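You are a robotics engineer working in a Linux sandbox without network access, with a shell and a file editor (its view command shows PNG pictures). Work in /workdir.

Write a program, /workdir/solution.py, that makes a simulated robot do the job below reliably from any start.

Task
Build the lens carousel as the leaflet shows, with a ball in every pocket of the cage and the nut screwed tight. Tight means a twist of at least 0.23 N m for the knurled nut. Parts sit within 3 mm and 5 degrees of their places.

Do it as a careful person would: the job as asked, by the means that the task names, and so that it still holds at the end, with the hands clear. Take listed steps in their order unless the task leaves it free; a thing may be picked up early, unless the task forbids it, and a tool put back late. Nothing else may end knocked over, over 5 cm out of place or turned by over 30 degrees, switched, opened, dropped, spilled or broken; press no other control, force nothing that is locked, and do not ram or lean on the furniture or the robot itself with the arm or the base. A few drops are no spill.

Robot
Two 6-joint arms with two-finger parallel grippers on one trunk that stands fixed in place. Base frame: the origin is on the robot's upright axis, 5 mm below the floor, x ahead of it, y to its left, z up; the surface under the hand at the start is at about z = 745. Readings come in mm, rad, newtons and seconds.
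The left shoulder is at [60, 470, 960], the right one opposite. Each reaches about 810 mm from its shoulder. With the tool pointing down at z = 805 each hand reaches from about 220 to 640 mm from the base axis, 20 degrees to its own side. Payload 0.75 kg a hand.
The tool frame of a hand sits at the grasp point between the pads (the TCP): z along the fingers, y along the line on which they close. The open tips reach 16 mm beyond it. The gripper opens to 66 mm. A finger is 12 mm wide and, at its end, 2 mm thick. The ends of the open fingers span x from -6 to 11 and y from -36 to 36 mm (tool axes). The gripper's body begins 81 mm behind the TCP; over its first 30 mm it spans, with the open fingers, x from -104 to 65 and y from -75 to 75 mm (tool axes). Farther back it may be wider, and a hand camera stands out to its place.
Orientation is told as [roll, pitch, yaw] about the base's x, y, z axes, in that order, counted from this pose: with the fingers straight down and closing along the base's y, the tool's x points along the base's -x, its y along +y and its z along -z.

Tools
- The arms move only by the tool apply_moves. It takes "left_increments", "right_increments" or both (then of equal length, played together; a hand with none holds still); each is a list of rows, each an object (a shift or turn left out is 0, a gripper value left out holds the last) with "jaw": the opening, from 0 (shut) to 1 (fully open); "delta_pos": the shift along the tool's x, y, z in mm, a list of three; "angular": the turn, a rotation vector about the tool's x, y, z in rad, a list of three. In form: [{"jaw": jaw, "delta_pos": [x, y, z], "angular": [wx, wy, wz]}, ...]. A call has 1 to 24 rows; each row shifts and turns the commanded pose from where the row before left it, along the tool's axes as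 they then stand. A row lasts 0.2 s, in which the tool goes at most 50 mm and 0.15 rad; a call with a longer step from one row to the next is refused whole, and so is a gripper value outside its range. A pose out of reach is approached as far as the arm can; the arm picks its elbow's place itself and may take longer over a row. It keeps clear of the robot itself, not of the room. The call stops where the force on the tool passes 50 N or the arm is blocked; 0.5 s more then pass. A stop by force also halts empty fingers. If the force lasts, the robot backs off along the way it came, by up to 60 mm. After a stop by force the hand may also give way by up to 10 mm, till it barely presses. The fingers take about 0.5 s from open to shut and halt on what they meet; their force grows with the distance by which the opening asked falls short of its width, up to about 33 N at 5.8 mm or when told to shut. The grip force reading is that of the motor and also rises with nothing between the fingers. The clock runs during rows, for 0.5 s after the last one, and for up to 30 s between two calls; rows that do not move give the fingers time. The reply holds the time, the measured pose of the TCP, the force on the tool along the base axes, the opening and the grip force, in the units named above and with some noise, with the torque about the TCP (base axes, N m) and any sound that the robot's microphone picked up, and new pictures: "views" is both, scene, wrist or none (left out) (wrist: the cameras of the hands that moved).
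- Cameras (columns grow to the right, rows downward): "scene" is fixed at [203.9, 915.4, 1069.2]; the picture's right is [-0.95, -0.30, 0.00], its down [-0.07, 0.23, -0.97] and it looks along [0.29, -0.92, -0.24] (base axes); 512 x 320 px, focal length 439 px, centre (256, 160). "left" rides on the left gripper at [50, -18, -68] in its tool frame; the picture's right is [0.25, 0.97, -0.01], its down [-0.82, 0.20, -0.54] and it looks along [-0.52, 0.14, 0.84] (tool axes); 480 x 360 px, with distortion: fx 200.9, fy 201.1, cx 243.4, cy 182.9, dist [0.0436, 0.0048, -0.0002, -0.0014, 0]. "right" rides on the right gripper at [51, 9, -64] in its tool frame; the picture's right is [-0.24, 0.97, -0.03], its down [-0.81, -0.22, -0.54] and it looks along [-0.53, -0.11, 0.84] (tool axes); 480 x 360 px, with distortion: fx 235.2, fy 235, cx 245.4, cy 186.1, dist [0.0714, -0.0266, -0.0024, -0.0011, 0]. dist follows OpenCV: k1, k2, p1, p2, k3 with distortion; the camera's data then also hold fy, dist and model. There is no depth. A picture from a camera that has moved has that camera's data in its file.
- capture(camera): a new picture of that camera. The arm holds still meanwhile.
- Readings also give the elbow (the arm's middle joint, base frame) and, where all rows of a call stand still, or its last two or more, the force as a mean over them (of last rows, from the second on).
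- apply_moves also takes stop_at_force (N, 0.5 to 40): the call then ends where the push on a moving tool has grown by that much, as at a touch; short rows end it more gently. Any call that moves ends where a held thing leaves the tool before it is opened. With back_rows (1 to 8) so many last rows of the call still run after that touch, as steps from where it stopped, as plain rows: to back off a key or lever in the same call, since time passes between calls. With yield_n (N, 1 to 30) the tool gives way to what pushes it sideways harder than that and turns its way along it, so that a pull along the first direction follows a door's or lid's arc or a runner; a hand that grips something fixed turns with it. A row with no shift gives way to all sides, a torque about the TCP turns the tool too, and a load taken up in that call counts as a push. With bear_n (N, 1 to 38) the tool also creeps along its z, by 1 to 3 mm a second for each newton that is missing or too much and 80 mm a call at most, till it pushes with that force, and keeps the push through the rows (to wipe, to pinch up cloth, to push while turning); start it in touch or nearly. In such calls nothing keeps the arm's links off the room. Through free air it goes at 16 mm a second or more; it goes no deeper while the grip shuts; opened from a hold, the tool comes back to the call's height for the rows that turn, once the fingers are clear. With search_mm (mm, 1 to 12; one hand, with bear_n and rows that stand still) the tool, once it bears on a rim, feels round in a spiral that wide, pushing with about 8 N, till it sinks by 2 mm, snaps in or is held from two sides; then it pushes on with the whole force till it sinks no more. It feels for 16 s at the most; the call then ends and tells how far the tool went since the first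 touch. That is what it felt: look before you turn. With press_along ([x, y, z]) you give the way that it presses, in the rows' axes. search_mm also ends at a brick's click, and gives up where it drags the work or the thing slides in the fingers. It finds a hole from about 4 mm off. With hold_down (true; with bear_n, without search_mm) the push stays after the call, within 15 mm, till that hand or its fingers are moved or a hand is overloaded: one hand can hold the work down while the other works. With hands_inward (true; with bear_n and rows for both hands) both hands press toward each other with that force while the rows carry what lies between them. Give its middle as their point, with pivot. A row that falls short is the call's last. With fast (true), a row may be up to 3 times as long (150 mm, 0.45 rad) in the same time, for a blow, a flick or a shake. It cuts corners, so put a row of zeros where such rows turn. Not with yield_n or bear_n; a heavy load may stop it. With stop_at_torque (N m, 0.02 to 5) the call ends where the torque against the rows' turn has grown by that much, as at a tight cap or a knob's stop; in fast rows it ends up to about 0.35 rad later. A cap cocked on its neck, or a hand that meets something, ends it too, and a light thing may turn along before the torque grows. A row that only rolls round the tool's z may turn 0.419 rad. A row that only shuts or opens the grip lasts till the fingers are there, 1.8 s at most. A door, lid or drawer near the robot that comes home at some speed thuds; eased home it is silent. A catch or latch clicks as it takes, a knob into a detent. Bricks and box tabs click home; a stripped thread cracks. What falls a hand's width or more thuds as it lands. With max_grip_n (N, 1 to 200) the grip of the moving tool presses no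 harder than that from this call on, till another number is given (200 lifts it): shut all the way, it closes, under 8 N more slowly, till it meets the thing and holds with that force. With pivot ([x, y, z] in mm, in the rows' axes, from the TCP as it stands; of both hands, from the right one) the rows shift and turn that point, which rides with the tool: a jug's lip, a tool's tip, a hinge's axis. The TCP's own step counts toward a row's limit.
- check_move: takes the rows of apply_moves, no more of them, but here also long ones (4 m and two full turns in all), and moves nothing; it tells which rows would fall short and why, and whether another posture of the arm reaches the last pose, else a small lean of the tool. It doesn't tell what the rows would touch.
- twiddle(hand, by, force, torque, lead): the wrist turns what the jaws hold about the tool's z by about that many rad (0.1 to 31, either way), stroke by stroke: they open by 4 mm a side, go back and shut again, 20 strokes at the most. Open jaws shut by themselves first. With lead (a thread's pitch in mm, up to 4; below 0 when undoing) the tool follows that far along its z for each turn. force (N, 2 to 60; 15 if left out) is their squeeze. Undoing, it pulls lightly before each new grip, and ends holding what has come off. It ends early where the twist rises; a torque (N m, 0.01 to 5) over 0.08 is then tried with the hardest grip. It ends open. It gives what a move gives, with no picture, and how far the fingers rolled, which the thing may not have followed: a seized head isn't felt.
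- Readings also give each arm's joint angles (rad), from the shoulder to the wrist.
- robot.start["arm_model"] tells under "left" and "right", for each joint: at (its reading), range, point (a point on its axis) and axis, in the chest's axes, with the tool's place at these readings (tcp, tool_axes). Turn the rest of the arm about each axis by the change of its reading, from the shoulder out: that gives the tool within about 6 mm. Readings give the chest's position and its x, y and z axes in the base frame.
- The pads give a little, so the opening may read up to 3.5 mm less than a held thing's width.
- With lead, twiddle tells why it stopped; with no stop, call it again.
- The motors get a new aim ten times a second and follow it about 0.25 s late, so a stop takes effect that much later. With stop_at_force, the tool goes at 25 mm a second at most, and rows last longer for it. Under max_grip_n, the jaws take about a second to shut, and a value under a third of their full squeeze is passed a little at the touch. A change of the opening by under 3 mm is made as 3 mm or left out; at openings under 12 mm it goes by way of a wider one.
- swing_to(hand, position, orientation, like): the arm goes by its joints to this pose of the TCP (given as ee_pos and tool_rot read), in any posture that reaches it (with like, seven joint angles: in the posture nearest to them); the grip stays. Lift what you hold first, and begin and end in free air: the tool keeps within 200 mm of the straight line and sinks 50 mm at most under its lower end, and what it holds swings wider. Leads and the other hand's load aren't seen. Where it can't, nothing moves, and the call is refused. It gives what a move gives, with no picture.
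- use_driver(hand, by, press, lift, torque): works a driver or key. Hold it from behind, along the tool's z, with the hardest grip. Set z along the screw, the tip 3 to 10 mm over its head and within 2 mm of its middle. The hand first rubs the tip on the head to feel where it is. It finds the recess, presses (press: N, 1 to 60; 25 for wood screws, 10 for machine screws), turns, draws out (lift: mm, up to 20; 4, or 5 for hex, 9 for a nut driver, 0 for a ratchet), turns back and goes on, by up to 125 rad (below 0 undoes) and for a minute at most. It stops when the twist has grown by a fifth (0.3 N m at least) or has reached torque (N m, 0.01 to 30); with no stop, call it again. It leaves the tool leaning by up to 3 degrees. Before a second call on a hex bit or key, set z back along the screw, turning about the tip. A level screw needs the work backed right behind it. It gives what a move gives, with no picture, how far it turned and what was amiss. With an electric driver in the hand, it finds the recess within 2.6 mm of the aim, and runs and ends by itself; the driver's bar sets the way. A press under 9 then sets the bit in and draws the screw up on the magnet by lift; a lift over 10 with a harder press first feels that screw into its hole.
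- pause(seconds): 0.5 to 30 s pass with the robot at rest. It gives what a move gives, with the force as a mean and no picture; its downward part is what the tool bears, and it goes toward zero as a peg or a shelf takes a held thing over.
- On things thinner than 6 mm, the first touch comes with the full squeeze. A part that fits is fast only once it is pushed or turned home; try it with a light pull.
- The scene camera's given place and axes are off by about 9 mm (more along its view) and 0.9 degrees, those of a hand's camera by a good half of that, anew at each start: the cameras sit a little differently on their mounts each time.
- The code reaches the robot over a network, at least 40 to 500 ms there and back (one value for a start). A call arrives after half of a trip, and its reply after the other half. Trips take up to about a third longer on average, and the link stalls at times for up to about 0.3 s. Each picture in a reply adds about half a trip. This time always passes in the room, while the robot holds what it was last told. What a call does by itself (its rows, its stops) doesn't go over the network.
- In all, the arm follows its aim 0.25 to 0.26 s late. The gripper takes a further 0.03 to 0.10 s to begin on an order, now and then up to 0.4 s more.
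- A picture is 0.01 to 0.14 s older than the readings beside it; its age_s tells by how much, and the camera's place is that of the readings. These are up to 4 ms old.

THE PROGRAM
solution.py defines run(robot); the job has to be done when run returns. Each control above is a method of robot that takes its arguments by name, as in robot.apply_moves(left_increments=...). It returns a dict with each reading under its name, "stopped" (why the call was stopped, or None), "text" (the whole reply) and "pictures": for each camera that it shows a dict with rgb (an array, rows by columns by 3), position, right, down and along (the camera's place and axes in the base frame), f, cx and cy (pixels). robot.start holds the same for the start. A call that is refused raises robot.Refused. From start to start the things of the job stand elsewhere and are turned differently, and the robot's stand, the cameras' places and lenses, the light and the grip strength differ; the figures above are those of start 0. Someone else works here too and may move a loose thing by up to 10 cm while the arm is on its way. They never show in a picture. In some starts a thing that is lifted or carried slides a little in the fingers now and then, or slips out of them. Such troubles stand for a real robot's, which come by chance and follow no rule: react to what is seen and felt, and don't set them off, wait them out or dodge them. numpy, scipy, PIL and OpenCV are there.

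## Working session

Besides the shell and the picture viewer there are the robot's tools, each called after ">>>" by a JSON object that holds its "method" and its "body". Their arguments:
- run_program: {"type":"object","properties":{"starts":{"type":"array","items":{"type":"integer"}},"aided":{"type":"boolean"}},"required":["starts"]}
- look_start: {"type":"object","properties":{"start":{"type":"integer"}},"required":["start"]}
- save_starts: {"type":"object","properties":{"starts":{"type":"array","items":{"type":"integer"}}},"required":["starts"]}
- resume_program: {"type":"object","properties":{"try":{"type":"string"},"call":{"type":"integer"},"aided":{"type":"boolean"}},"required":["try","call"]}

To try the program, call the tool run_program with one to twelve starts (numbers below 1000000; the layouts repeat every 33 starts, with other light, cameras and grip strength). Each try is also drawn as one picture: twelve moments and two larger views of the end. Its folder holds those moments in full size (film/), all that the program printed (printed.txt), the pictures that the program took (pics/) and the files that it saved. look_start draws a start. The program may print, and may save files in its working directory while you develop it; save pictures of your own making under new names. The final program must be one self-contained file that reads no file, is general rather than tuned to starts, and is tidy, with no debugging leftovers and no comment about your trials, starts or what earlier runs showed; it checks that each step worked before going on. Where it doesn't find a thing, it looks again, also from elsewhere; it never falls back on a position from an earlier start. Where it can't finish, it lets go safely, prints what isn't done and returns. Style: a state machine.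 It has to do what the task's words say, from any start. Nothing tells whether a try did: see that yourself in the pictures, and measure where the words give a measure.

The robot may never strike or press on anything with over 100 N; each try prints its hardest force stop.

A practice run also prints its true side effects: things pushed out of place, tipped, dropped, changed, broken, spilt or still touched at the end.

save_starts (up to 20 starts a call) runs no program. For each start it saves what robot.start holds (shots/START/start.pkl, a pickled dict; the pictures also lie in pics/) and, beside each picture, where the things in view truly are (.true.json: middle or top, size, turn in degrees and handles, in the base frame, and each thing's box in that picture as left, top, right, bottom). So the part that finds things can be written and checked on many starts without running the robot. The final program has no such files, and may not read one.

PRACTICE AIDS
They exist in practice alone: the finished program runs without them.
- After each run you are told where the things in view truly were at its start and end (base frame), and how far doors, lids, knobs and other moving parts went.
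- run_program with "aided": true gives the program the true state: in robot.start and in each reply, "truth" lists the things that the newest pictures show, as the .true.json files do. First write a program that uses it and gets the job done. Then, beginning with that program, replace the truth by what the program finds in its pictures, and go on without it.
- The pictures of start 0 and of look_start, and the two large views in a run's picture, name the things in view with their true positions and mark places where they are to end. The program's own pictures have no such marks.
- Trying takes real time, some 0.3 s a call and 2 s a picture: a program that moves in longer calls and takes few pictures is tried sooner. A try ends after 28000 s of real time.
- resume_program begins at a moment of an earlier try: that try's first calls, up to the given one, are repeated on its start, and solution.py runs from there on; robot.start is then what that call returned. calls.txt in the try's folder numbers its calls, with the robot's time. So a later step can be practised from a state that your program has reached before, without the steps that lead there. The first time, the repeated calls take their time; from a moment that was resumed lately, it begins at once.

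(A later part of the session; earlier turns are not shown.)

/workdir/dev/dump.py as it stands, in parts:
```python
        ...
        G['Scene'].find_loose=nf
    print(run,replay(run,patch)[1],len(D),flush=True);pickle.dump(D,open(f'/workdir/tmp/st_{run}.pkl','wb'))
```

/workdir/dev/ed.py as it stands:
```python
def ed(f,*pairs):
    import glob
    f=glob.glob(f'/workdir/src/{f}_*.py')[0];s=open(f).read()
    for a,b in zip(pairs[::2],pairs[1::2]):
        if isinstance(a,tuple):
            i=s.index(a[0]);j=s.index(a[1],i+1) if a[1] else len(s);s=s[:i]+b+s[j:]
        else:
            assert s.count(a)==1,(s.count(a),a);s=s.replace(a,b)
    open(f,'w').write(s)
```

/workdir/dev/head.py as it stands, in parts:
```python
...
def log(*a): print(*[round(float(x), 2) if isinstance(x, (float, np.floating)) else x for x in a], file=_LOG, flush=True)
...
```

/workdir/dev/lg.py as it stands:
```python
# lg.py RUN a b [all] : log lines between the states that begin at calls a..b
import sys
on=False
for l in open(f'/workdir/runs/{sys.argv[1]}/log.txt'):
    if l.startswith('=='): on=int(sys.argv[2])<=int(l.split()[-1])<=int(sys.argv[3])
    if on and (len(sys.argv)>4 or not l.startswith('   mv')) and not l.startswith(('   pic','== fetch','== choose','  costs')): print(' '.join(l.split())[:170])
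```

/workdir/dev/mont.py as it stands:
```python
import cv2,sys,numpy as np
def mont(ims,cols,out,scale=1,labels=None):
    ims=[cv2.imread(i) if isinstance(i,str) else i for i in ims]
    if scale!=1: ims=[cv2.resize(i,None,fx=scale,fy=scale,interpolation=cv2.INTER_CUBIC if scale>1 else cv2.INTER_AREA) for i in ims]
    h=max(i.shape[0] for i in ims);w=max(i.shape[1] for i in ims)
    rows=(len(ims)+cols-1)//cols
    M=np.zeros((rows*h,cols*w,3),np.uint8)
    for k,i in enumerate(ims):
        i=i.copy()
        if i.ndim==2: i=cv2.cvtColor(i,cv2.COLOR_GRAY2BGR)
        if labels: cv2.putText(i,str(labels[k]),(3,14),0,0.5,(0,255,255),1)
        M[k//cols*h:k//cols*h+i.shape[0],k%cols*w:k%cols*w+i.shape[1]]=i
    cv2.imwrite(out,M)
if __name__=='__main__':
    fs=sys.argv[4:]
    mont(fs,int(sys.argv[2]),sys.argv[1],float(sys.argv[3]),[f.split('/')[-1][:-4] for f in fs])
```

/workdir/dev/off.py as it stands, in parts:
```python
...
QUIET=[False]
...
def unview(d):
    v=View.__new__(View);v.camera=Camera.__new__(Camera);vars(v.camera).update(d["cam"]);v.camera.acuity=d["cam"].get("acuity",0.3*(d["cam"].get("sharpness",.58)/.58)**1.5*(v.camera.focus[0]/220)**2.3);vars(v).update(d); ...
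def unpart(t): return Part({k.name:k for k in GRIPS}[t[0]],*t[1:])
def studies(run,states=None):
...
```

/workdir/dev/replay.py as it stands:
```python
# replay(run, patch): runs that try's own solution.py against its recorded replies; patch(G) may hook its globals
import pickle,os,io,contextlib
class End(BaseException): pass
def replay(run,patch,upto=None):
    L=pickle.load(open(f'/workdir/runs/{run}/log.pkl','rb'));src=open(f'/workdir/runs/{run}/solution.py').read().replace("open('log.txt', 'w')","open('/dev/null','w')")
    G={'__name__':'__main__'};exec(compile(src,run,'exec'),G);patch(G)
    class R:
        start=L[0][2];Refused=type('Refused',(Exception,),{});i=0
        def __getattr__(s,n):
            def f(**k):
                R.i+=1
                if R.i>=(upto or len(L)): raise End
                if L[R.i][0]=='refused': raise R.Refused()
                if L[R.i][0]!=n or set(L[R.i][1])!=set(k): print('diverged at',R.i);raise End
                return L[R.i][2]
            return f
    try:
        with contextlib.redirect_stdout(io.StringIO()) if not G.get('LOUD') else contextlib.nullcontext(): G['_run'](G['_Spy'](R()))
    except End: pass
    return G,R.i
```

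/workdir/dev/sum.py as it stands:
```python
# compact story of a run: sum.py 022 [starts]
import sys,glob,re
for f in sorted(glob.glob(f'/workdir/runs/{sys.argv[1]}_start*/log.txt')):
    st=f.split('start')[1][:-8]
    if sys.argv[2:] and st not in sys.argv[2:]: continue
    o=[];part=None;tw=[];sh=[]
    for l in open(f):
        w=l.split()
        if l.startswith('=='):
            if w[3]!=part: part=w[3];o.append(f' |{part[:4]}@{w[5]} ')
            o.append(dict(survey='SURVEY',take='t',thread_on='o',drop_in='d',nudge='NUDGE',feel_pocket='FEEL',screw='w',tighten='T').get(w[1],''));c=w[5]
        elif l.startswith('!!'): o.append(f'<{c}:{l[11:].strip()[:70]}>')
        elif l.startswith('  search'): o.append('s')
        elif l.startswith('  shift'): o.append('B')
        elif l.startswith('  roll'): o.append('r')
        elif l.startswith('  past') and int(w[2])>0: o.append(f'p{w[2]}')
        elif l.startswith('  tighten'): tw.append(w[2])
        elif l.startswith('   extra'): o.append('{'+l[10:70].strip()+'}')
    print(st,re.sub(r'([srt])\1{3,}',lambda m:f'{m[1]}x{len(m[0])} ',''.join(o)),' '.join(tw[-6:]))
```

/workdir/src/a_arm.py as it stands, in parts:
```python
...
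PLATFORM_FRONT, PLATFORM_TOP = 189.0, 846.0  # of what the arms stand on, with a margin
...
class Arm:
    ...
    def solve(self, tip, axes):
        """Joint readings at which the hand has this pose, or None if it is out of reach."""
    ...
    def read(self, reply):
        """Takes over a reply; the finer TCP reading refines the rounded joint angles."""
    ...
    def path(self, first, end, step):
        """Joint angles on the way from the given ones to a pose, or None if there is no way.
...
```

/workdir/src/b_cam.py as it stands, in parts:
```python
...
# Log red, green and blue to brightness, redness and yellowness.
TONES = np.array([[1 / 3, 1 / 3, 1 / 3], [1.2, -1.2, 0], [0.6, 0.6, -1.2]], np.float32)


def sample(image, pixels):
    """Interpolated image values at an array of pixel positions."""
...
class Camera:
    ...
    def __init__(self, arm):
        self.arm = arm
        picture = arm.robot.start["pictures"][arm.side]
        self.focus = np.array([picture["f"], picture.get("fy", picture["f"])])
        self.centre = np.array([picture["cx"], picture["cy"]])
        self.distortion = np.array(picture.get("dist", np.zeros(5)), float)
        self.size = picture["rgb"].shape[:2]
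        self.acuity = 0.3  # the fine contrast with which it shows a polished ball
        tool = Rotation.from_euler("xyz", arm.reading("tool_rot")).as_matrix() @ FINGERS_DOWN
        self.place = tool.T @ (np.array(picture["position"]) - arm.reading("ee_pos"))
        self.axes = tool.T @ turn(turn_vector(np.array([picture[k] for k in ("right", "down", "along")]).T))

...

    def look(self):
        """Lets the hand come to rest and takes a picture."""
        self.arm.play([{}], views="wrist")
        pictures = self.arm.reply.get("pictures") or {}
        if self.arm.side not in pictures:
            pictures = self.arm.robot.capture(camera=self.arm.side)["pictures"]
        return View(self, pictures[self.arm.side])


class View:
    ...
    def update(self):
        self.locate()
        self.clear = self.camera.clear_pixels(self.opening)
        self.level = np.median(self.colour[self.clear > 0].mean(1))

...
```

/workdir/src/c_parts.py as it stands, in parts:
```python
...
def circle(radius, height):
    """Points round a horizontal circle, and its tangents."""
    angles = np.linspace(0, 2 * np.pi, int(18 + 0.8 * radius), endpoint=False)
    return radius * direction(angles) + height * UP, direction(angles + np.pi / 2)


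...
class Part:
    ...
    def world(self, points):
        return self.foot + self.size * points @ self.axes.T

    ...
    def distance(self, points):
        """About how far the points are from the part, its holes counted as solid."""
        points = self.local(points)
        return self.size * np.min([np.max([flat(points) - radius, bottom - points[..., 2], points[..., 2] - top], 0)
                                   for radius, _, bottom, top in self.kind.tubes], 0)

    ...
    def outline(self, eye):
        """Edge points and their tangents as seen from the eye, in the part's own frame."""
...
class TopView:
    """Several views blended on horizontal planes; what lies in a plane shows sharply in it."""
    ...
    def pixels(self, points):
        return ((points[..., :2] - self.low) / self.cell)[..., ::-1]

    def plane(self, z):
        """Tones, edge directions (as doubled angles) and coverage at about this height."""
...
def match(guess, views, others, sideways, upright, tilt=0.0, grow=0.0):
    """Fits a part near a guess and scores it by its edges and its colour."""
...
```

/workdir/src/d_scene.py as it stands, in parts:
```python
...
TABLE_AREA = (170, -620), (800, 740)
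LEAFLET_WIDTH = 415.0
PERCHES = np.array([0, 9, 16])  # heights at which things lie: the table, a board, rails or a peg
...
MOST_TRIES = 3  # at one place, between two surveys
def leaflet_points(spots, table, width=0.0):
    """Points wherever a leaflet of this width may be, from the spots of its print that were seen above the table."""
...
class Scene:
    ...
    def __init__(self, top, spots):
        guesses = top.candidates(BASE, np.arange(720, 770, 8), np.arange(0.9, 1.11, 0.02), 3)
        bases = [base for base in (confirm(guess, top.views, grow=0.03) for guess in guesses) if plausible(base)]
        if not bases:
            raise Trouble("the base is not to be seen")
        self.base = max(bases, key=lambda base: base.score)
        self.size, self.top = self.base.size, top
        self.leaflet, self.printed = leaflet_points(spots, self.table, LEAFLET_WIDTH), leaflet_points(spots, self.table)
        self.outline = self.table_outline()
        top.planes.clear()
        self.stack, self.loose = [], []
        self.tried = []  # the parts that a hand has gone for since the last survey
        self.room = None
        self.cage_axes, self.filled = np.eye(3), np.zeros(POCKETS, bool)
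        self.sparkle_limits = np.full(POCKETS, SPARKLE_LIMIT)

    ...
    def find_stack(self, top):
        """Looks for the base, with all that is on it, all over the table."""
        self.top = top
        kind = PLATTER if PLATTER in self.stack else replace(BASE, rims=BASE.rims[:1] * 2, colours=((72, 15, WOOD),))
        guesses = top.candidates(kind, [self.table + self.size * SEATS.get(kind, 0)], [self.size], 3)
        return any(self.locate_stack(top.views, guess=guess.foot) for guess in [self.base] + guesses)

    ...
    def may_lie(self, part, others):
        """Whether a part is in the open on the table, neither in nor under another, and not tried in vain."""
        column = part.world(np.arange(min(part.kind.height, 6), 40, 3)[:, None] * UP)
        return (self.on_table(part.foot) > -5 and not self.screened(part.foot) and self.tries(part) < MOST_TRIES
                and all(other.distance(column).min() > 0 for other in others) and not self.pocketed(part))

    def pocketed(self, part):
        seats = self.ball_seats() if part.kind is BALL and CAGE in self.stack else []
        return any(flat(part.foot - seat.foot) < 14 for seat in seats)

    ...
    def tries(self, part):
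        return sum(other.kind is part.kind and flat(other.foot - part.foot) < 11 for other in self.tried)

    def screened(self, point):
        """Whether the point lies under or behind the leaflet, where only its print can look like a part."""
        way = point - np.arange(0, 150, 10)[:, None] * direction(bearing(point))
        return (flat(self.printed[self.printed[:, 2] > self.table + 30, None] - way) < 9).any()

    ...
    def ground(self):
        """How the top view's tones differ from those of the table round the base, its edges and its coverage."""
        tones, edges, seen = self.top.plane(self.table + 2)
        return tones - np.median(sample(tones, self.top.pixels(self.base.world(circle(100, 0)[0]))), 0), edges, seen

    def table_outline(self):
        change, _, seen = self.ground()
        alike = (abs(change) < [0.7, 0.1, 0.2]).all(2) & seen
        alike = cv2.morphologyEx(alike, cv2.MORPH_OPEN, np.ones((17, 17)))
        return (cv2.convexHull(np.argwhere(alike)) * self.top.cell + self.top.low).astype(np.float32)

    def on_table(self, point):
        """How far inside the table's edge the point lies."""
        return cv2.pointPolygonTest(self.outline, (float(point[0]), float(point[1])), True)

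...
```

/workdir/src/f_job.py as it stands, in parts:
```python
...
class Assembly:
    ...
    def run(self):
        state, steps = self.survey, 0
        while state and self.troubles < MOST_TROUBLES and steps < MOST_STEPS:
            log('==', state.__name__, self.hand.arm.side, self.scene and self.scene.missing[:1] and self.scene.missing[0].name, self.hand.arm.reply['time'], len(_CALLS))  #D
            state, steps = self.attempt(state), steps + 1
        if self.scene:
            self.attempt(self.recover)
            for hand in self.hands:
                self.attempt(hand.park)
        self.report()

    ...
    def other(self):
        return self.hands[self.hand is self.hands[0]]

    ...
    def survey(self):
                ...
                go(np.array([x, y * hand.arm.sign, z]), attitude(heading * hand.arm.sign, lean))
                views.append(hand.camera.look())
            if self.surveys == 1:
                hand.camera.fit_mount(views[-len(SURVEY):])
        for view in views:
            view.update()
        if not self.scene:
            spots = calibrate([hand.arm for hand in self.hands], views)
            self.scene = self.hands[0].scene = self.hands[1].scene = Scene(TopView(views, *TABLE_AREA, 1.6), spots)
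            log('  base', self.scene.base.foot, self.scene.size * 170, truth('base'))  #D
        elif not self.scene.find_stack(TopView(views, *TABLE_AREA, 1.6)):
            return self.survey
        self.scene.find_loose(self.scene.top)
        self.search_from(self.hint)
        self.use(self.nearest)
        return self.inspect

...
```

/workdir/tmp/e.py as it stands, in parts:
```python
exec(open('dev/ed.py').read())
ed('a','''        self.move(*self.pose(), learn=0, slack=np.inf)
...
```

```bash
cd /workdir; python dev/sum.py 029
```

```text
100  |None@1 SURVEY |race@39 to |bush@77 to |cage@106 to |ball@148 tdtdtdt<221:the ball is not in the fingers>tdtdtdtdtdtsx6 tsx5 td |disc@448 to |plat@483 to |wash@519 to |nut@551 to |[]@581 wwrx8 wT 0.29 0.31 0.34 0.39 0.39 0.45
101  |None@1 SURVEY |race@39 t<48:stopped in row 3 (right hand): the held thing left the tool; the comma>st<76:stopped in row 3 (right hand): the held thing left the tool; the comma>st<104:stopped in row 3 (right hand): the held thing left the tool; the comma>st<132:stopped in row 3 (right hand): the held thing left the tool; the comma>sto |bush@194 to |cage@221 top1 |ball@260 tdtdtdtdtdtdsststdtdtd |disc@527 to |plat@561 to |wash@591 top1 |nut@624 top1 |[]@655 wwrx6 wT 0.41 0.41 0.44 0.47 0.43 0.48
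102  |None@1 SURVEY |race@39 Bto |bush@98 to |cage@131 to |ball@163 tdtdtdtdtdtdtdtdsx10 td |disc@448 top1 |plat@487 to |wash@524 to |nut@557 to |[]@590 wwrx7 wT 0.27 0.3 0.34 0.39 0.44 0.42
103  |None@1 SURVEY |race@39 Bto |bush@94 to |cage@120 to |ball@153 tdtdtdtdtdtdtdsx6 tdssstd |disc@428 to |plat@463 to |wash@499 to |nut@530 to |[]@556 wwrx8 wT 0.37 0.44 0.4 0.4 0.4 0.45
104  |None@1 SURVEY |race@39 to |bush@78 sx11 SURVEYsx20 SURVEYsx30 SURVEYsx31 SURVEYsx31 SURVEY 
105  |None@1 SURVEY |race@39 Bto |bush@103 to |cage@137 top1sx19 SURVEYsx35 SURVEY |ball@507 tdtdFEELtdFEELtdtdtdtdtdssstd |disc@787 to |plat@823 to |wash@855 top1 |nut@889 top1 |[]@918 wwrx6 wT 0.33 0.41 0.34 0.12 0.24 0.36
81  |None@1 SURVEY |race@39 to |bush@82 to |cage@112 top1 |ball@150 tdtdtdtdtdtdtdssstdtd |disc@420 to |plat@455 to |wash@489 top2 |nut@521 top1 |[]@555 wwrx9 wT 0.25 0.37 0.41 0.38 0.37 0.45
85  |None@1 SURVEY |race@39 to |bush@77 to |cage@110 to |ball@149 tdtdtdtdtdtdtdtdtd |disc@396 to |plat@435 top1 |wash@471 to |nut@508 to |[]@549 wwrx8 wT 0.19 0.28 0.34 0.41 0.43
86  |None@1 SURVEY |race@39 Bto<81:stopped in row 7 (right hand): the held thing left the tool; the comma>sto |bush@138 to |cage@170 to |ball@206 tdtdtdtdtdtdtdtdtd |disc@443 to |plat@480 to |wash@521 top1 |nut@557 top1 |[]@586 wwrx8 wT -0.02 0.16 0.27 0.32 0.28 0.39
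99  |None@1 SURVEY |race@39 Bto |bush@98 top1 |cage@124 to |ball@159 tdtdtdtdtdtdtdtdsstd |disc@409 to |plat@444 to |wash@482 to |nut@515 top1 |[]@547 wwrx8 wT 0.33 0.32 0.41 0.39 0.43 0.44
```

```bash
cd /workdir && (OMP_NUM_THREADS=1 nohup python dev/dump.py 029_start105 > tmp/dump_b.txt 2>&1 &); grep "search \[\(2[4-9]\|3[0-5]\)[0-9.]* *-\(1[89]\|2\)\|search \[ *\(2[4-9]\|3[0-5]\)[0-9.]* *-\(1[89]\|2\)" runs/029_start104/log.txt | cut -c1-200 | head; grep "found bush\|found nut" runs/029_start104/log.txt;  python dev/lg.py 029_start105 137 185 | cut -c1-200; grep "seat? cage" runs/029_start105/log.txt; OMP_NUM_THREADS=1 timeout 560 python dev/dump.py 029_start104
```

```text
  found nut []
  found bush []
  found nut []
  found bush []
  found nut []
  found bush []
  found nut []
  found bush []
  found nut []
  found bush []
== take right cage 272.2 137
close cage [ 540. -245.5 740.5] d [-0.7 -0.5 0.8] 0.3 0.9 lead 0.86 [(539, -235, 743, 0, -18)]
plan 0.46 [ 23.8 48. 100. ]
grip cage -1.58 e [-0.1 -0.3 -0.6]
load cage [ 1.3 -0.2 -0.9] at [ 7.3 -0.2 4.1] tilt 0.45 score 0.79 [ 537.4 -246.9 768.8] [(537, -236, 770, 0, -17)]
== thread_on right cage 292.9 150
load cage [ 0. -0. 0.] at [ 7.3 -0.2 4.1] tilt 1.04 score 0.81 [375.9 128.9 831.2] [(367, 137, 832, 1, 32)]
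stack [374.3 121.8 730.6] moved [-1.1 -9.3 0. ] 0.6 [(365, 136, 734, 0, -79)]
past cage 1 [-5.6 -0.2 -9.3] [(364, 134, 801, 2, 32)] [(365, 136, 734, 0, -79)]
past cage 0 [-3.3 -0.4 -7.5] [(365, 136, 794, 6, 32)] [(365, 136, 734, 0, -79)]
lowered [-1. -2.6 7.9]
== inspect right cage 324.5 171
stack [375.6 130.9 730.6] moved [ 0.3 -0.1 0. ] 0.72 [(365, 136, 734, 0, -79)]
seat? cage [-1. -2.2 5.6] 1.5 0.65 1.0 [(365, 135, 767, 5, 33)]
== inspect left cage 301.6 177
stack [373. 126.2 732.3] moved [-2.6 -4.7 1.7] 0.7 [(365, 136, 734, 0, -79)]
seat? cage [-2. 1.4 -2.8] 1.04 0.3 1.0 [(365, 135, 767, 5, 33)]
stuck? [-6.1 4.1 52.5] 0.18
== search left cage 344.2 181
search [375.3 131.1 741.3] [] [(365, 135, 767, 5, 33)]
== search left cage 349.8 185
search [265.3 131.1 741.3] [] [(365, 135, 767, 5, 33)]
  seat? cage [-1.  -2.2  5.6] 1.5 0.65 1.0 [(365, 135, 767, 5, 33)]
  seat? cage [-2.   1.4 -2.8] 1.04 0.3 1.0 [(365, 135, 767, 5, 33)]
  seat? cage [-2.   1.3 -4. ] 0.75 0.34 1.0 [(365, 135, 767, 5, 33)]
  seat? cage [ 0.1 -0.5  4.6] 1.6 0.6 1.0 [(365, 135, 767, 5, 33)]
029_start104 772 135
```

```bash
cd /workdir && cat > tmp/t1.py <<'E'
exec(open('/workdir/dev/off.py').read())
QUIET[0]=True
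st=next(studies('029_start104',['survey']));s=st.scene
print(s.outline.reshape(-1,2).round().tolist())
top=TopView(st.views,*TABLE_AREA,1.6);s.top=top
tones,edges,seen=top.plane(s.table+2)
rgb=np.clip(np.exp(tones@np.linalg.inv(TONES.T))*110,0,255).astype(np.uint8)[:,:,::-1].copy()
cv2.polylines(rgb,[top.pixels(s.outline).astype(np.int32)],True,(0,0,255))
change,_,seen=s.ground();alike=((abs(change)<[0.7,0.1,0.2]).all(2)&seen)*255
cv2.imwrite('/workdir/tmp/m.png',np.vstack([rgb[::-1,::-1],np.dstack([alike]*3).astype(np.uint8)[::-1,::-1]]))
E
OMP_NUM_THREADS=1 python tmp/t1.py
```

```text
[[808.0, 719.0], [736.0, 748.0], [589.0, 748.0], [170.0, 628.0], [170.0, 449.0], [188.0, 218.0], [199.0, 95.0], [210.0, -1.0], [688.0, -202.0], [714.0, -202.0], [808.0, -145.0]]
```

View /workdir/tmp/m.png

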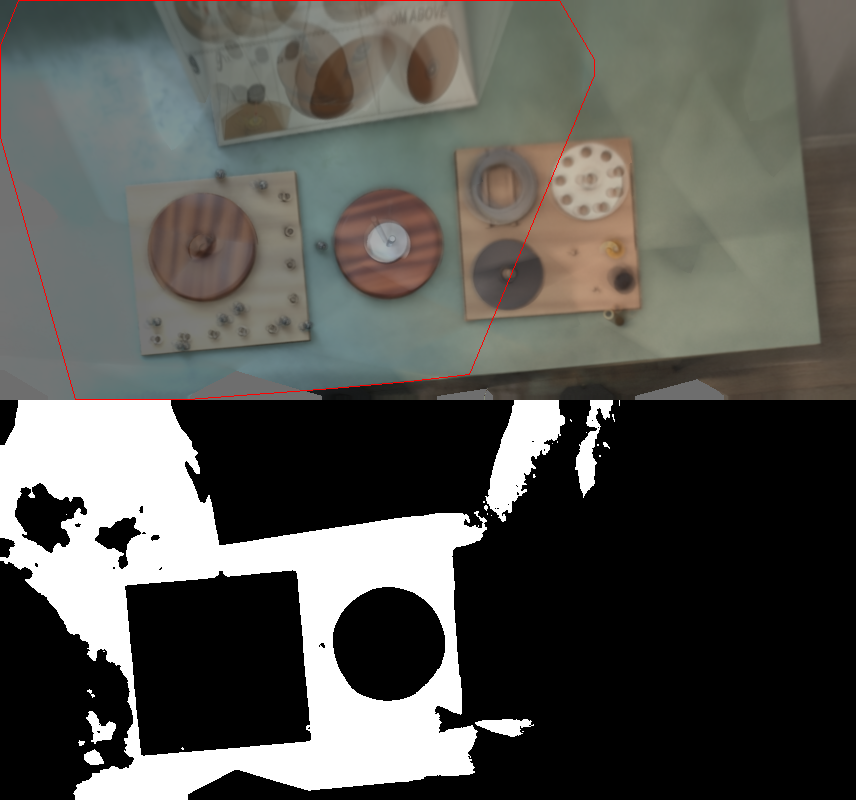

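```bash
cd /workdir && cat > dev/dump1.py <<'E'
# dump1.py runs... -> tmp/sv_<run>.pkl : only the first survey (same format as dump.py)
import sys,os
src=open('/workdir/dev/dump.py').read().replace("replay(run,patch)","replay(run,patch,40)").replace("tmp/st_{run}","tmp/st_s{run}")
sys.argv=[sys.argv[0]]+[r for r in sys.argv[1:] if not os.path.exists(f'/workdir/tmp/st_s{r}.pkl') and os.path.exists(f'/workdir/runs/{r}/log.pkl')]
exec(src)
E
R=$(ls runs | grep "^02[3-9]_start" ); A=$(echo "$R" | awk 'NR%2'); B=$(echo "$R" | awk 'NR%2==0'); (OMP_NUM_THREADS=1 timeout 560 python dev/dump1.py $A > tmp/d1.txt 2>&1 &) ; OMP_NUM_THREADS=1 timeout 560 python dev/dump1.py $B > tmp/d2.txt 2>&1; sleep 15; ls tmp/st_s* | wc -l; tail -qn1 tmp/d1.txt tmp/d2.txt
```

```text
36
028_start75 40 1
028_start78 40 1
```

```bash
cd /workdir && R=$(ls runs | grep "^02[3-9]_start" ); A=$(echo "$R" | awk 'NR%2'); B=$(echo "$R" | awk 'NR%2==0'); (OMP_NUM_THREADS=1 timeout 560 python dev/dump1.py $A > tmp/d1.txt 2>&1 &) ; OMP_NUM_THREADS=1 timeout 500 python dev/dump1.py $B > tmp/d2.txt 2>&1; sleep 30; ls tmp/st_s* | wc -l; cat > tmp/t1.py <<'E'
exec(open('/workdir/dev/off.py').read())
QUIET[0]=True
import os
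np.set_printoptions(precision=2)
for f in sorted(glob.glob('/workdir/tmp/st_s0*.pkl')):
    run=os.path.basename(f)[3:-4]
    if run[1:4]=='025' or run in('s027_start64','s027_start65'): continue
    st=next(studies(run,['survey']));s=st.scene
    P=[];B=[];W=[]
    for side in ('left','right'):
        V=[v for v in st.views if v.side==side];top=TopView(V,*TABLE_AREA,6);P.append(top.plane(745))
        def med(pts):
            t=np.vstack([v.tones(v.pixels(pts))[sample(v.clear,v.pixels(pts))>0] for v in V]);return t
        B.append(np.median(med(s.base.world(circle(22,22)[0])),0)[1:])
        t=med(s.leaflet[(s.leaflet[:,2]>s.table+20)&(s.leaflet[:,2]<s.table+120)]);W.append(np.median(t[t[:,0]>np.median(t[:,0])],0)[1:])
    both=(P[0][2]&P[1][2])>0
    f=lambda a:' '.join(f'{int(100*x):3d}' for x in a)
    print(run[2:4]+run[9:],both.sum(),'gap',f(np.median((P[0][0]-P[1][0])[both],0)[1:]),'| boss',f(B[0]),',',f(B[1]),'| paper',f(W[0]),',',f(W[1]),'| area',int(cv2.contourArea(s.outline)/1e4))
E
OMP_NUM_THREADS=1 python tmp/t1.py
```

```text
50
23t49 8065 gap  -4   0 | boss  11  15 ,   4   9 | paper  12  24 ,  14  23 | area 79
23t52 7578 gap -13   3 | boss   4   6 ,   9  -4 | paper   4  14 ,  17   9 | area 73
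23t53 8183 gap  -1   0 | boss   3   3 ,   4   0 | paper   5   7 ,   6   6 | area 75
23t54 8132 gap   2  -3 | boss  12   8 ,   4   4 | paper  12  10 ,   8  15 | area 79
23t55 7370 gap  -6  -7 | boss   6   0 ,   8   3 | paper   6   3 ,  12  11 | area 75
23t57 7005 gap   0  10 | boss   1   6 ,   0  -4 | paper   2   7 ,   0  -3 | area 77
23t58 8080 gap -14 -14 | boss  -1  -5 ,  10   9 | paper   0   0 ,  13  16 | area 70
23t59 9058 gap   2   3 | boss   1   0 ,  -2  -4 | paper   2   3 ,   0   0 | area 75
23t60 8212 gap  -5  -4 | boss   1  -1 ,   6   2 | paper   4   5 ,   9   9 | area 75
23t61 8199 gap   8   8 | boss   5   4 ,  -1  -2 | paper   5   6 ,  -3  -2 | area 75
23t62 7529 gap  -1   5 | boss   2  15 ,   5   8 | paper   1  18 ,   3   8 | area 73
24t63 8173 gap  -8   8 | boss   1  10 ,   5  -2 | paper   3  14 ,  11   6 | area 76
24t64 7399 gap   0  -3 | boss   7  11 ,   7  11 | paper   7  10 ,   8  12 | area 76
24t65 7536 gap  -5  -5 | boss   5   7 ,   0   1 | paper   5   9 ,  11  14 | area 81
24t66 7767 gap  -8   5 | boss   7  10 ,  13   2 | paper   6  17 ,  15  12 | area 71
24t67 7639 gap   4  -7 | boss   0   2 ,  -4  11 | paper   1   6 ,  -3  12 | area 81
24t68 7755 gap   0  -8 | boss   0  -3 ,   0   0 | paper   4   5 ,   4  15 | area 76
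24t69 7976 gap   1   2 | boss   6  16 ,   3  17 | paper   6  19 ,   3  18 | area 73
24t70 8192 gap   3  11 | boss  10  14 ,   2  -3 | paper  11  20 ,   8   8 | area 74
24t71 7643 gap  -4  -6 | boss   2   9 ,   8  17 | paper   1  13 ,   5  18 | area 76
24t72 8397 gap   3   4 | boss   0   8 ,  -2   3 | paper   4  16 ,   1  13 | area 78
27t82 8473 gap  -5  -2 | boss   1  -8 ,   3   0 | paper   4  -1 ,   7   0 | area 73
27t83 7764 gap  -1   8 | boss   9  12 ,   9   5 | paper  11  16 ,  12   8 | area 83
27t84 8062 gap  -3  -9 | boss   0  -9 ,   2   0 | paper   2   0 ,   5   8 | area 75
27t87 7315 gap   0 -13 | boss   3   0 ,  -1   9 | paper   6   9 ,   5  21 | area 77
27t90 7218 gap  -2   2 | boss   0   2 ,   0  -4 | paper   3  13 ,   5  11 | area 77
27t92 8010 gap -12   8 | boss  -3  12 ,   8   3 | paper  -3  12 ,  10   3 | area 76
27t97 7456 gap   1   6 | boss   5   8 ,   1  -1 | paper   7  14 ,   5   9 | area 77
27t98 7743 gap  -5   4 | boss   7  20 ,  12  16 | paper   9  24 ,  13  19 | area 82
28t73 7569 gap   7  10 | boss   7  10 ,   0   3 | paper  12  17 ,   3   6 | area 79
numpy/_core/fromnumeric.py:3860: RuntimeWarning: Mean of empty slice.
  return _methods._mean(a, axis=axis, dtype=dtype,
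numpy/_core/_methods.py:136: RuntimeWarning: invalid value encountered in divide
  ret = um.true_divide(
Traceback (most recent call last):
  File "/workdir/tmp/t1.py", line 18, in <module>
    print(run[2:4]+run[9:],both.sum(),'gap',f(np.median((P[0][0]-P[1][0])[both],0)[1:]),'| boss',f(B[0]),',',f(B[1]),'| paper',f(W[0]),',',f(W[1]),'| area',int(cv2.contourArea(s.outline)/1e4))
                                                                                                             ~^^^^^^
  File "/workdir/tmp/t1.py", line 17, in <lambda>
    f=lambda a:' '.join(f'{int(100*x):3d}' for x in a)
               ~~~~~~~~^^^^^^^^^^^^^^^^^^^^^^^^^^^^^^^
  File "/workdir/tmp/t1.py", line 17, in <genexpr>
    f=lambda a:' '.join(f'{int(100*x):3d}' for x in a)
                           ~~~^^^^^^^
ValueError: cannot convert float NaN to integer
```

```bash
cd /workdir && sed -i "s/int(100\*x)/int(100*np.nan_to_num(x,nan=9))/; s/st_s0\*/st_s02[89]*/; s/'| area'/len(s.leaflet),'| area'/" tmp/t1.py && OMP_NUM_THREADS=1 python tmp/t1.py 2>/dev/null
```

```text
28t73 7569 gap   7  10 | boss   7  10 ,   0   3 | paper  12  17 ,   3   6 1008 | area 79
28t74 8102 gap   6   1 | boss  12   4 , 900 900 | paper  16  16 ,   9  15 1008 | area 80
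28t75 7302 gap   8   9 | boss  14  17 ,  -1  -1 | paper  16  22 ,   5  12 1008 | area 79
28t76 7810 gap  -1 -15 | boss  -5  -3 ,  -2  14 | paper  -3  -2 ,  -1  14 1008 | area 81
28t77 7407 gap -12  -2 | boss  -2  -1 ,   8   3 | paper  -2   0 ,   7   2 1008 | area 67
28t78 6695 gap   9   3 | boss   3   3 ,  -6  -1 | paper   5   9 ,  -4   5 1008 | area 79
28t79 8129 gap   5 -11 | boss   6   2 ,  -1  13 | paper   5   4 ,  -2  15 1008 | area 82
28t80 7837 gap   1  -2 | boss   8  17 ,   8  21 | paper   7  18 ,   6  21 1008 | area 71
28t82 8498 gap  -5  -2 | boss   1  -8 ,   3   0 | paper   3  -1 ,   7   0 1008 | area 73
28t84 8029 gap  -3  -9 | boss   0  -8 ,   2   0 | paper   3   0 ,   4   9 1008 | area 75
29t100 6980 gap   0  -3 | boss   0   2 ,  -2   1 | paper   3   8 ,   3  10 1008 | area 81
29t101 7119 gap -10  -7 | boss  -2   0 ,   4   6 | paper   0   3 ,   0   2 1008 | area 75
29t102 6765 gap  -2   9 | boss   5  10 ,   3  -2 | paper   6  12 ,   7   2 1008 | area 73
29t103 7616 gap -10   4 | boss   0   5 ,  11   1 | paper   0   8 ,  12   4 1008 | area 79
29t104 6653 gap -20 -19 | boss  -7  -6 ,  13  13 | paper  -6   0 ,  10  18 1008 | area 51
29t105 7924 gap   2   0 | boss   2  11 ,   0   0 | paper   3  14 ,   1  14 1008 | area 72
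29t81 8082 gap   5  -2 | boss   6   0 ,   0   0 | paper   6   5 ,   1   8 1008 | area 74
29t85 7968 gap   0  -3 | boss   3   9 ,   0   0 | paper   4  14 ,   3  18 1008 | area 79
29t86 8567 gap  -9   0 | boss  -1  -3 ,   4  -6 | paper   0   2 ,   8   2 1008 | area 73
29t99 7239 gap  13  11 | boss  15  23 ,  -1   0 | paper  16  24 ,   0  12 1008 | area 61
```

```bash
cd /workdir && python - <<'E'
exec(open('dev/ed.py').read())
ed('b','''        self.acuity = 0.3  # the fine contrast with which it shows a polished ball
''','''        self.acuity = 0.3  # the fine contrast with which it shows a polished ball
        self.cast = np.ones(3, np.float32)  # its gains for red, green and blue in this light
''','''    def look(self):
''','''    def fit_cast(self, views, paper):
        """Measures the camera's colour cast on the blank parts of the leaflet."""
        sights = [(view, view.pixels(paper)) for view in views if view.camera is self]
        tones = np.vstack([view.tones(pixels)[sample(view.clear, pixels) > 0] for view, pixels in sights])
        if len(tones) > 200:
            tint = np.median(tones[tones[:, 0] >= np.median(tones[:, 0]), 1:], 0) - PAPER_TINT
            log('cast', self.arm.side, 100 * tint)  #D
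            self.cast *= np.exp(np.linalg.solve(TONES, np.r_[0, np.clip(tint, -0.2, 0.2)]))
        for view, _ in sights:
            view.update()

    def look(self):
''','''0.6, -1.2]], np.float32)
''','''0.6, -1.2]], np.float32)
PAPER_TINT = 0.055, 0.105  # redness and yellowness
''','''self.level = np.median(self.colour[self.clear > 0].mean(1))''','''self.level = np.median(self.colour[self.clear > 0].mean(1)) * self.camera.cast''')
ed('f','''            self.scene = self.hands[0].scene =''','''            for hand in self.hands:
                hand.camera.fit_cast(views, leaflet_points(spots, TABLE_HEIGHTS.mean()))
            self.scene = self.hands[0].scene =''')
ed('d','np.arange(720, 770, 8)','TABLE_HEIGHTS','LEAFLET_WIDTH = 4','TABLE_HEIGHTS = np.arange(720, 770, 8)\nLEAFLET_WIDTH = 4')
E
sed -i 's/v.camera.acuity=d/v.camera.cast=d["cam"].get("cast",np.ones(3,np.float32));v.camera.acuity=d/' dev/off.py
cat >> dev/off.py <<'E'
def balance(V,paper,casts=None):
    casts=casts or {}
    for side in ('left','right'):
        W=[v for v in V if v.side==side]
        if not W: continue
        c=W[0].camera
        for v in W: v.camera=c;v.locate=lambda:None
        if side in casts:
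            c.cast=casts[side]
            for v in W: v.update()
        else: c.fit_cast(W,paper);casts[side]=c.cast
    return casts
E
cat > tmp/t1.py <<'E'
exec(open('/workdir/dev/off.py').read())
QUIET[0]=True
import os
ims=[];lab=[]
for f in sorted(glob.glob('/workdir/tmp/st_s0*.pkl')):
    run=os.path.basename(f)[3:-4]
    if run[1:4]=='025' or run in('s027_start64','s027_start65','s027_start82','s027_start84'): continue
    st=next(studies(run,['survey']));s=st.scene;balance(st.views,s.leaflet)
    top=s.top=TopView(st.views,*TABLE_AREA,1.6);s.outline=s.table_outline()
    tones,edges,seen=top.plane(s.table+2)
    rgb=np.clip(np.exp(tones@np.linalg.inv(TONES.T))*110,0,255).astype(np.uint8)[:,:,::-1].copy()
    cv2.polylines(rgb,[top.pixels(s.outline).astype(np.int32)],True,(0,0,255),5)
    ims.append(cv2.resize(rgb[::-1,::-1],None,fx=.25,fy=.25,interpolation=cv2.INTER_AREA));lab.append(run[10:])
mont(ims,6,'/workdir/tmp/m.png',1,lab)
E
OMP_NUM_THREADS=1 python tmp/t1.py
```

```text
Traceback (most recent call last):
  File "/workdir/tmp/t1.py", line 8, in <module>
    st=next(studies(run,['survey']));s=st.scene;balance(st.views,s.leaflet)
                                                ~~~~~~~^^^^^^^^^^^^^^^^^^^^
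  File "<string>", line 56, in balance
  File "/workdir/src/b_cam.py", line 117, in fit_cast
    log('cast', self.arm.side, 100 * tint)  #D
                ^^^^^^^^
AttributeError: 'Camera' object has no attribute 'arm'
```

View /workdir/tmp/m.png

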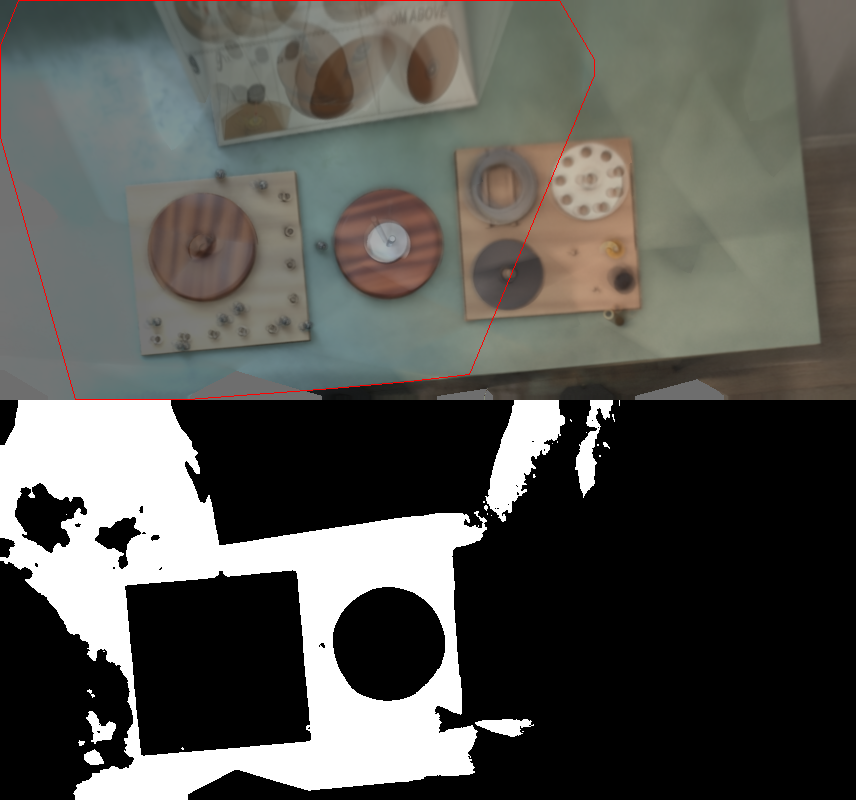

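```bash
cd /workdir && sed -i "s/log('cast', self.arm.side, 100/log('cast', 100/" src/b_cam.py && OMP_NUM_THREADS=1 python tmp/t1.py
```

```text
(no output)
```

View /workdir/tmp/m.png

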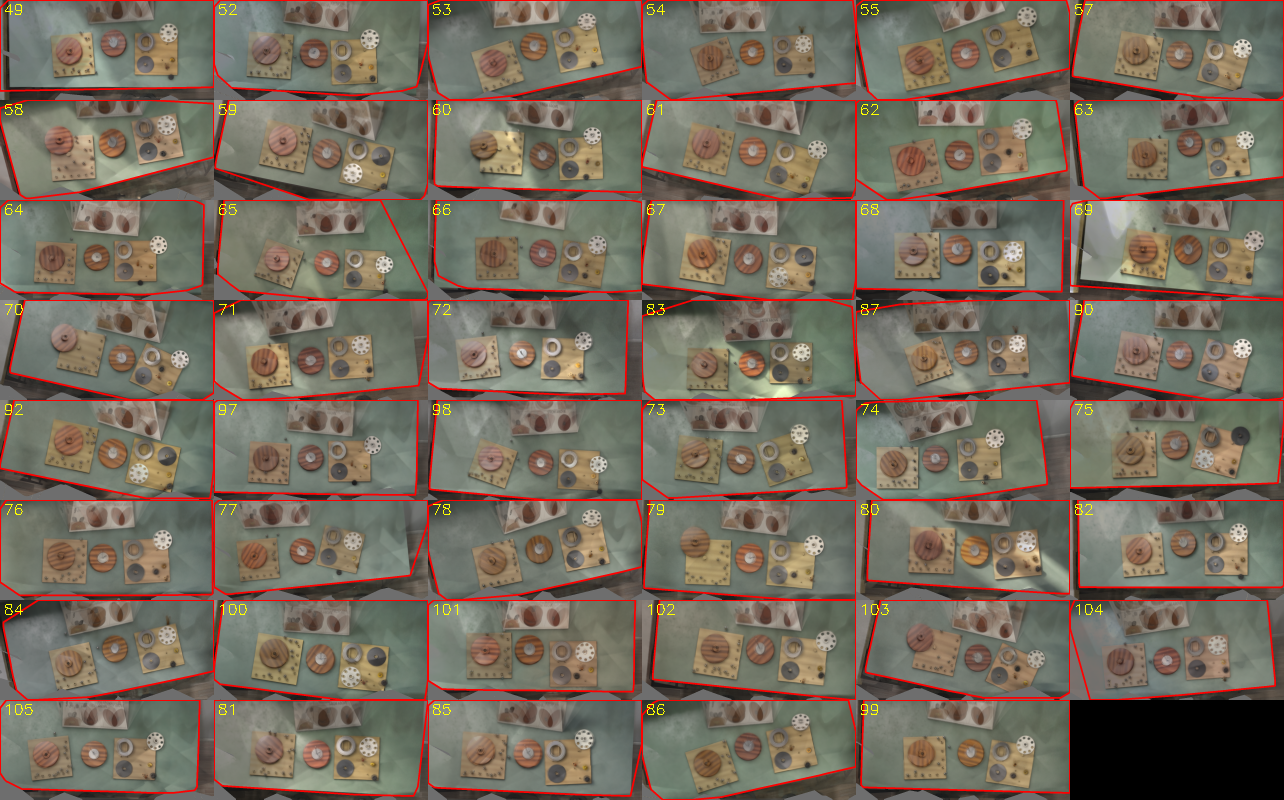

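```bash
cd /workdir && python - <<'E'
exec(open('dev/ed.py').read())
ed('d','''        self.room = None
''','''        self.leeway = 5.0  # how far beyond the table's outline a part may seem to lie
        self.room = None
''','''        self.top = top
        kind =''','''        self.top, self.leeway = top, self.leeway + 150
        kind =''','''        return (self.on_table(part.foot) > -5 and not self.screened(part.foot) and self.tries(part) < MOST_TRIES
                and all(other.distance(column).min() > 0 for other in others) and not self.pocketed(part))
''','''        return (self.on_table(part.foot) > -self.leeway and part.foot[0] > PLATFORM_FRONT
                and not self.screened(part.foot) and not self.pocketed(part) and self.tries(part) < MOST_TRIES
                and all(other.distance(column).min() > 0 for other in others))
''')
import glob,re,collections
import numpy as np
D=collections.defaultdict(list)
for f in sorted(glob.glob('runs/02[2-9]_start*/log.txt')):
    low=None
    for l in open(f):
        if l.startswith('  lowered'): low=[float(x) for x in re.findall(r'-?\d+\.\d*',l)]
        m=re.match(r'  seat\? (\w+) \[(.*?)\] (\S+) (\S+) \S+ (.*)',l)
        if m and low:
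            t=eval(m[5]);D[m[1]].append((low[2],float(m[2].split()[2]),float(m[3]),float(m[4]),t[0][3] if t else -1,f[6:8]+'/'+f[14:-8]));low=None
for k,v in D.items():
    a=np.array([x[:5] for x in v]);print(k,len(v),'lowered',np.percentile(a[:,0],[0,50,90,100]),'seat z',np.percentile(a[:,1],[0,5,50,95,100]).round(1),'tilt',np.percentile(a[:,2],[50,95,100]).round(1),'score',np.percentile(a[:,3],[0,5,50]).round(2))
    print('   ',sorted(v)[-4:],'\n    T',[x for x in v if x[4]>2][:8])
E
python dev/lg.py 029_start105 150 172 a | cut -c1-150
```

```text
bush 61 lowered [ 0.5 14.6 46.8 53.7] seat z [-2.7 -2.3 -0.6  1.5  2.9] tilt [0. 0. 0.] score [0.63 0.64 0.75]
    [(51.2, -1.4, 0.0, 0.69, 0, '28/73'), (52.1, -2.7, 0.0, 0.79, 0, '22/36'), (52.4, 0.9, 0.0, 0.66, -1, '24/68'), (53.7, 0.2, 0.0, 0.69, 0, '29/100')] 
    T []
cage 61 lowered [ 0.1  3.8 21.7 33. ] seat z [0.4 0.7 1.2 2.4 5.6] tilt [0.4 0.8 3. ] score [0.52 0.65 0.77]
    [(28.1, 0.8, 0.01, 0.75, -1, '24/65'), (30.3, 1.5, 0.51, 0.7, 0, '27/65'), (31.7, 1.5, 0.66, 0.7, 0, '27/97'), (33.0, 0.4, 0.41, 0.72, 0, '23/58')] 
    T [(7.9, 5.6, 1.5, 0.65, 5, '29/105'), (6.8, 4.4, 3.02, 0.67, 4, '29/81')]
disc 60 lowered [ 0.9   3.5   5.02 15.4 ] seat z [-0.7 -0.2  0.6  1.   1.2] tilt [0.6 0.9 1.1] score [0.44 0.56 0.69]
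    [(5.9, -0.1, 0.48, 0.69, 0, '23/55'), (7.2, 0.2, 0.47, 0.69, -1, '24/66'), (13.6, 0.5, 0.36, 0.56, 0, '23/58'), (15.4, 0.3, 0.41, 0.57, 0, '27/87')] 
    T []
platter 59 lowered [0.6  2.8  4.52 8.5 ] seat z [-2.2 -1.3 -0.4  1.   1.5] tilt [0.3 0.6 0.7] score [0.66 0.73 0.79]
    [(5.3, -0.2, 0.21, 0.88, -1, '24/63'), (6.2, -0.4, 0.29, 0.78, 0, '22/46'), (6.7, 0.2, 0.04, 0.81, 0, '22/47'), (8.5, 1.0, 0.5, 0.8, 0, '22/49')] 
    T []
washer 59 lowered [ 3.7  7.  10.  12.9] seat z [-0.6 -0.5  0.8  1.8  2.9] tilt [0. 0. 0.] score [0.34 0.46 0.69]
    [(11.5, 0.4, 0.0, 0.76, 0, '23/53'), (11.7, 1.4, 0.0, 0.62, 0, '28/75'), (12.0, 0.3, 0.0, 0.78, -1, '24/70'), (12.9, 0.4, 0.0, 0.41, -1, '24/72')] 
    T []
== thread_on right cage 292.9 150
mv r [ 541.9 -245.6 791.5] e [ 0.2 -0.2 -0.4] trim [ 2.6 -3. 5.2] F [0.7, 0.5, -3.7] 25.3
mv r [377.3 135.2 836.9] e [ 0.4 -2. 2.2] trim [ 2.5 -2.8 5.5] F [-3.7, -7.0, -0.3] 25.3
load cage [ 0. -0. 0.] at [ 7.3 -0.2 4.1] tilt 1.04 score 0.81 [375.9 128.9 831.2] [(367, 137, 832, 1, 32)]
stack [374.3 121.8 730.6] moved [-1.1 -9.3 0. ] 0.6 [(365, 136, 734, 0, -79)]
mv r [377.3 135.3 829.3] e [ 2.1 -2.5 -2.2] trim [ 2.3 -1.4 4. ] F [-2.7, -4.3, -0.1] 25.3
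mv r [377.3 135.3 822.7] e [ 2.1 -0.9 -1.5] trim [0.8 0.4 5.5] F [-0.3, 0.8, 0.9] 25.3
mv r [377.3 135.3 822.7] e [-0.1 -1.5 -7.4] trim [0.1 0.7 6. ] F [1.8, 3.2, -2.5] 25.3
mv r [377.3 135.3 822.7] e [ 1.1 -1.1 -3.7] trim [0.1 1.2 8.6] F [1.9, 0.6, -2.4] 25.3
mv r [377.3 135.3 822.7] e [ 0.2 -0.2 -2.1] trim [-0.3 1.6 9.9] F [-0.1, 0.2, -1.9] 25.3
mv r [377.3 135.3 811.7] e [0.6 0.9 3.5] trim [-0.4 1.6 10.7] F [0.5, 1.7, 0.8] 25.3
mv r [377.3 135.3 817.7] e [-2.3 -4.9 -9.4] trim [-0.4 1.6 10.7] F [-0.3, -0.5, 0.5] 25.3 press 12.342738006775043
past cage 1 [-5.6 -0.2 -9.3] [(364, 134, 801, 2, 32)] [(365, 136, 734, 0, -79)]
mv r [377.3 135.3 805.5] e [ 1.7 4.2 15.1] trim [ 0.1 2.6 10.7] F [-2.5, -3.7, -0.4] 25.3
mv r [377.3 135.3 805.5] e [ 1.6 4.9 14. ] trim [-0.5 1.2 7.9] F [-2.2, -3.6, 6.6] 25.3
mv r [377.3 135.3 805.5] e [ 1.8 5. 13.8] trim [-1.1 -0.6 5.1] F [3.1, 6.2, 11.9] 25.3
mv r [377.3 135.3 805.5] e [-1.5 -4.4 -3.6] trim [-1.7 -2.3 2.3] F [-2.8, -5.7, 1.4] 25.3
mv r [377.3 135.3 794.5] e [-1.2 -3. -1.6] trim [-1.2 -0.8 3.5] F [-1.6, -2.8, 0.6] 25.3
past cage 0 [-3.3 -0.4 -7.5] [(365, 136, 794, 6, 32)] [(365, 136, 734, 0, -79)]
mv r [376. 132.2 779. ] e [-0.4 -0.9 -1.5] trim [-1.2 -0.8 3.5] F [1.7, 2.4, 0.4] 25.3
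mv r [375.6 131.2 763.5] e [-0.3 -0.5 3.3] trim [-1. -0.4 3.5] F [-3.7, -6.2, 5.7] 25.3
mv r [375.3 130.7 761.1] e [1. 1.9 5.6] trim [-0.9 -0.2 3.5] F [0.4, 2.8, 9.6] 25.3
lowered [-1. -2.6 7.9]
mv r [374. 133.9 830.6] e [-1.2 -2.5 -3.8] trim [-1.3 -1. 3.5] F [0.4, -0.4, -1.5] 34.1
== inspect right cage 324.5 171
mv r [321.4 91.1 832.1] e [1.4 0.5 4.1] trim [-0.4 0.8 6.2] F [-1.6, -6.1, 0.2] 66.0
mv r [373.1 64. 832.1] e [ 2.6 -3. -1.7] trim [-1.4 0.5 3.3] F [-3.3, -5.2, 0.4] 66.0
stack [375.6 130.9 730.6] moved [ 0.3 -0.1 0. ] 0.72 [(365, 136, 734, 0, -79)]
seat? cage [-1. -2.2 5.6] 1.5 0.65 1.0 [(365, 135, 767, 5, 33)]
mv r [ 280. -500. 960.6] e [-4.3 3.6 1.8] trim [-3.2 2.6 4.5] F [2.2, 0.6, 0.0] 66.0
```

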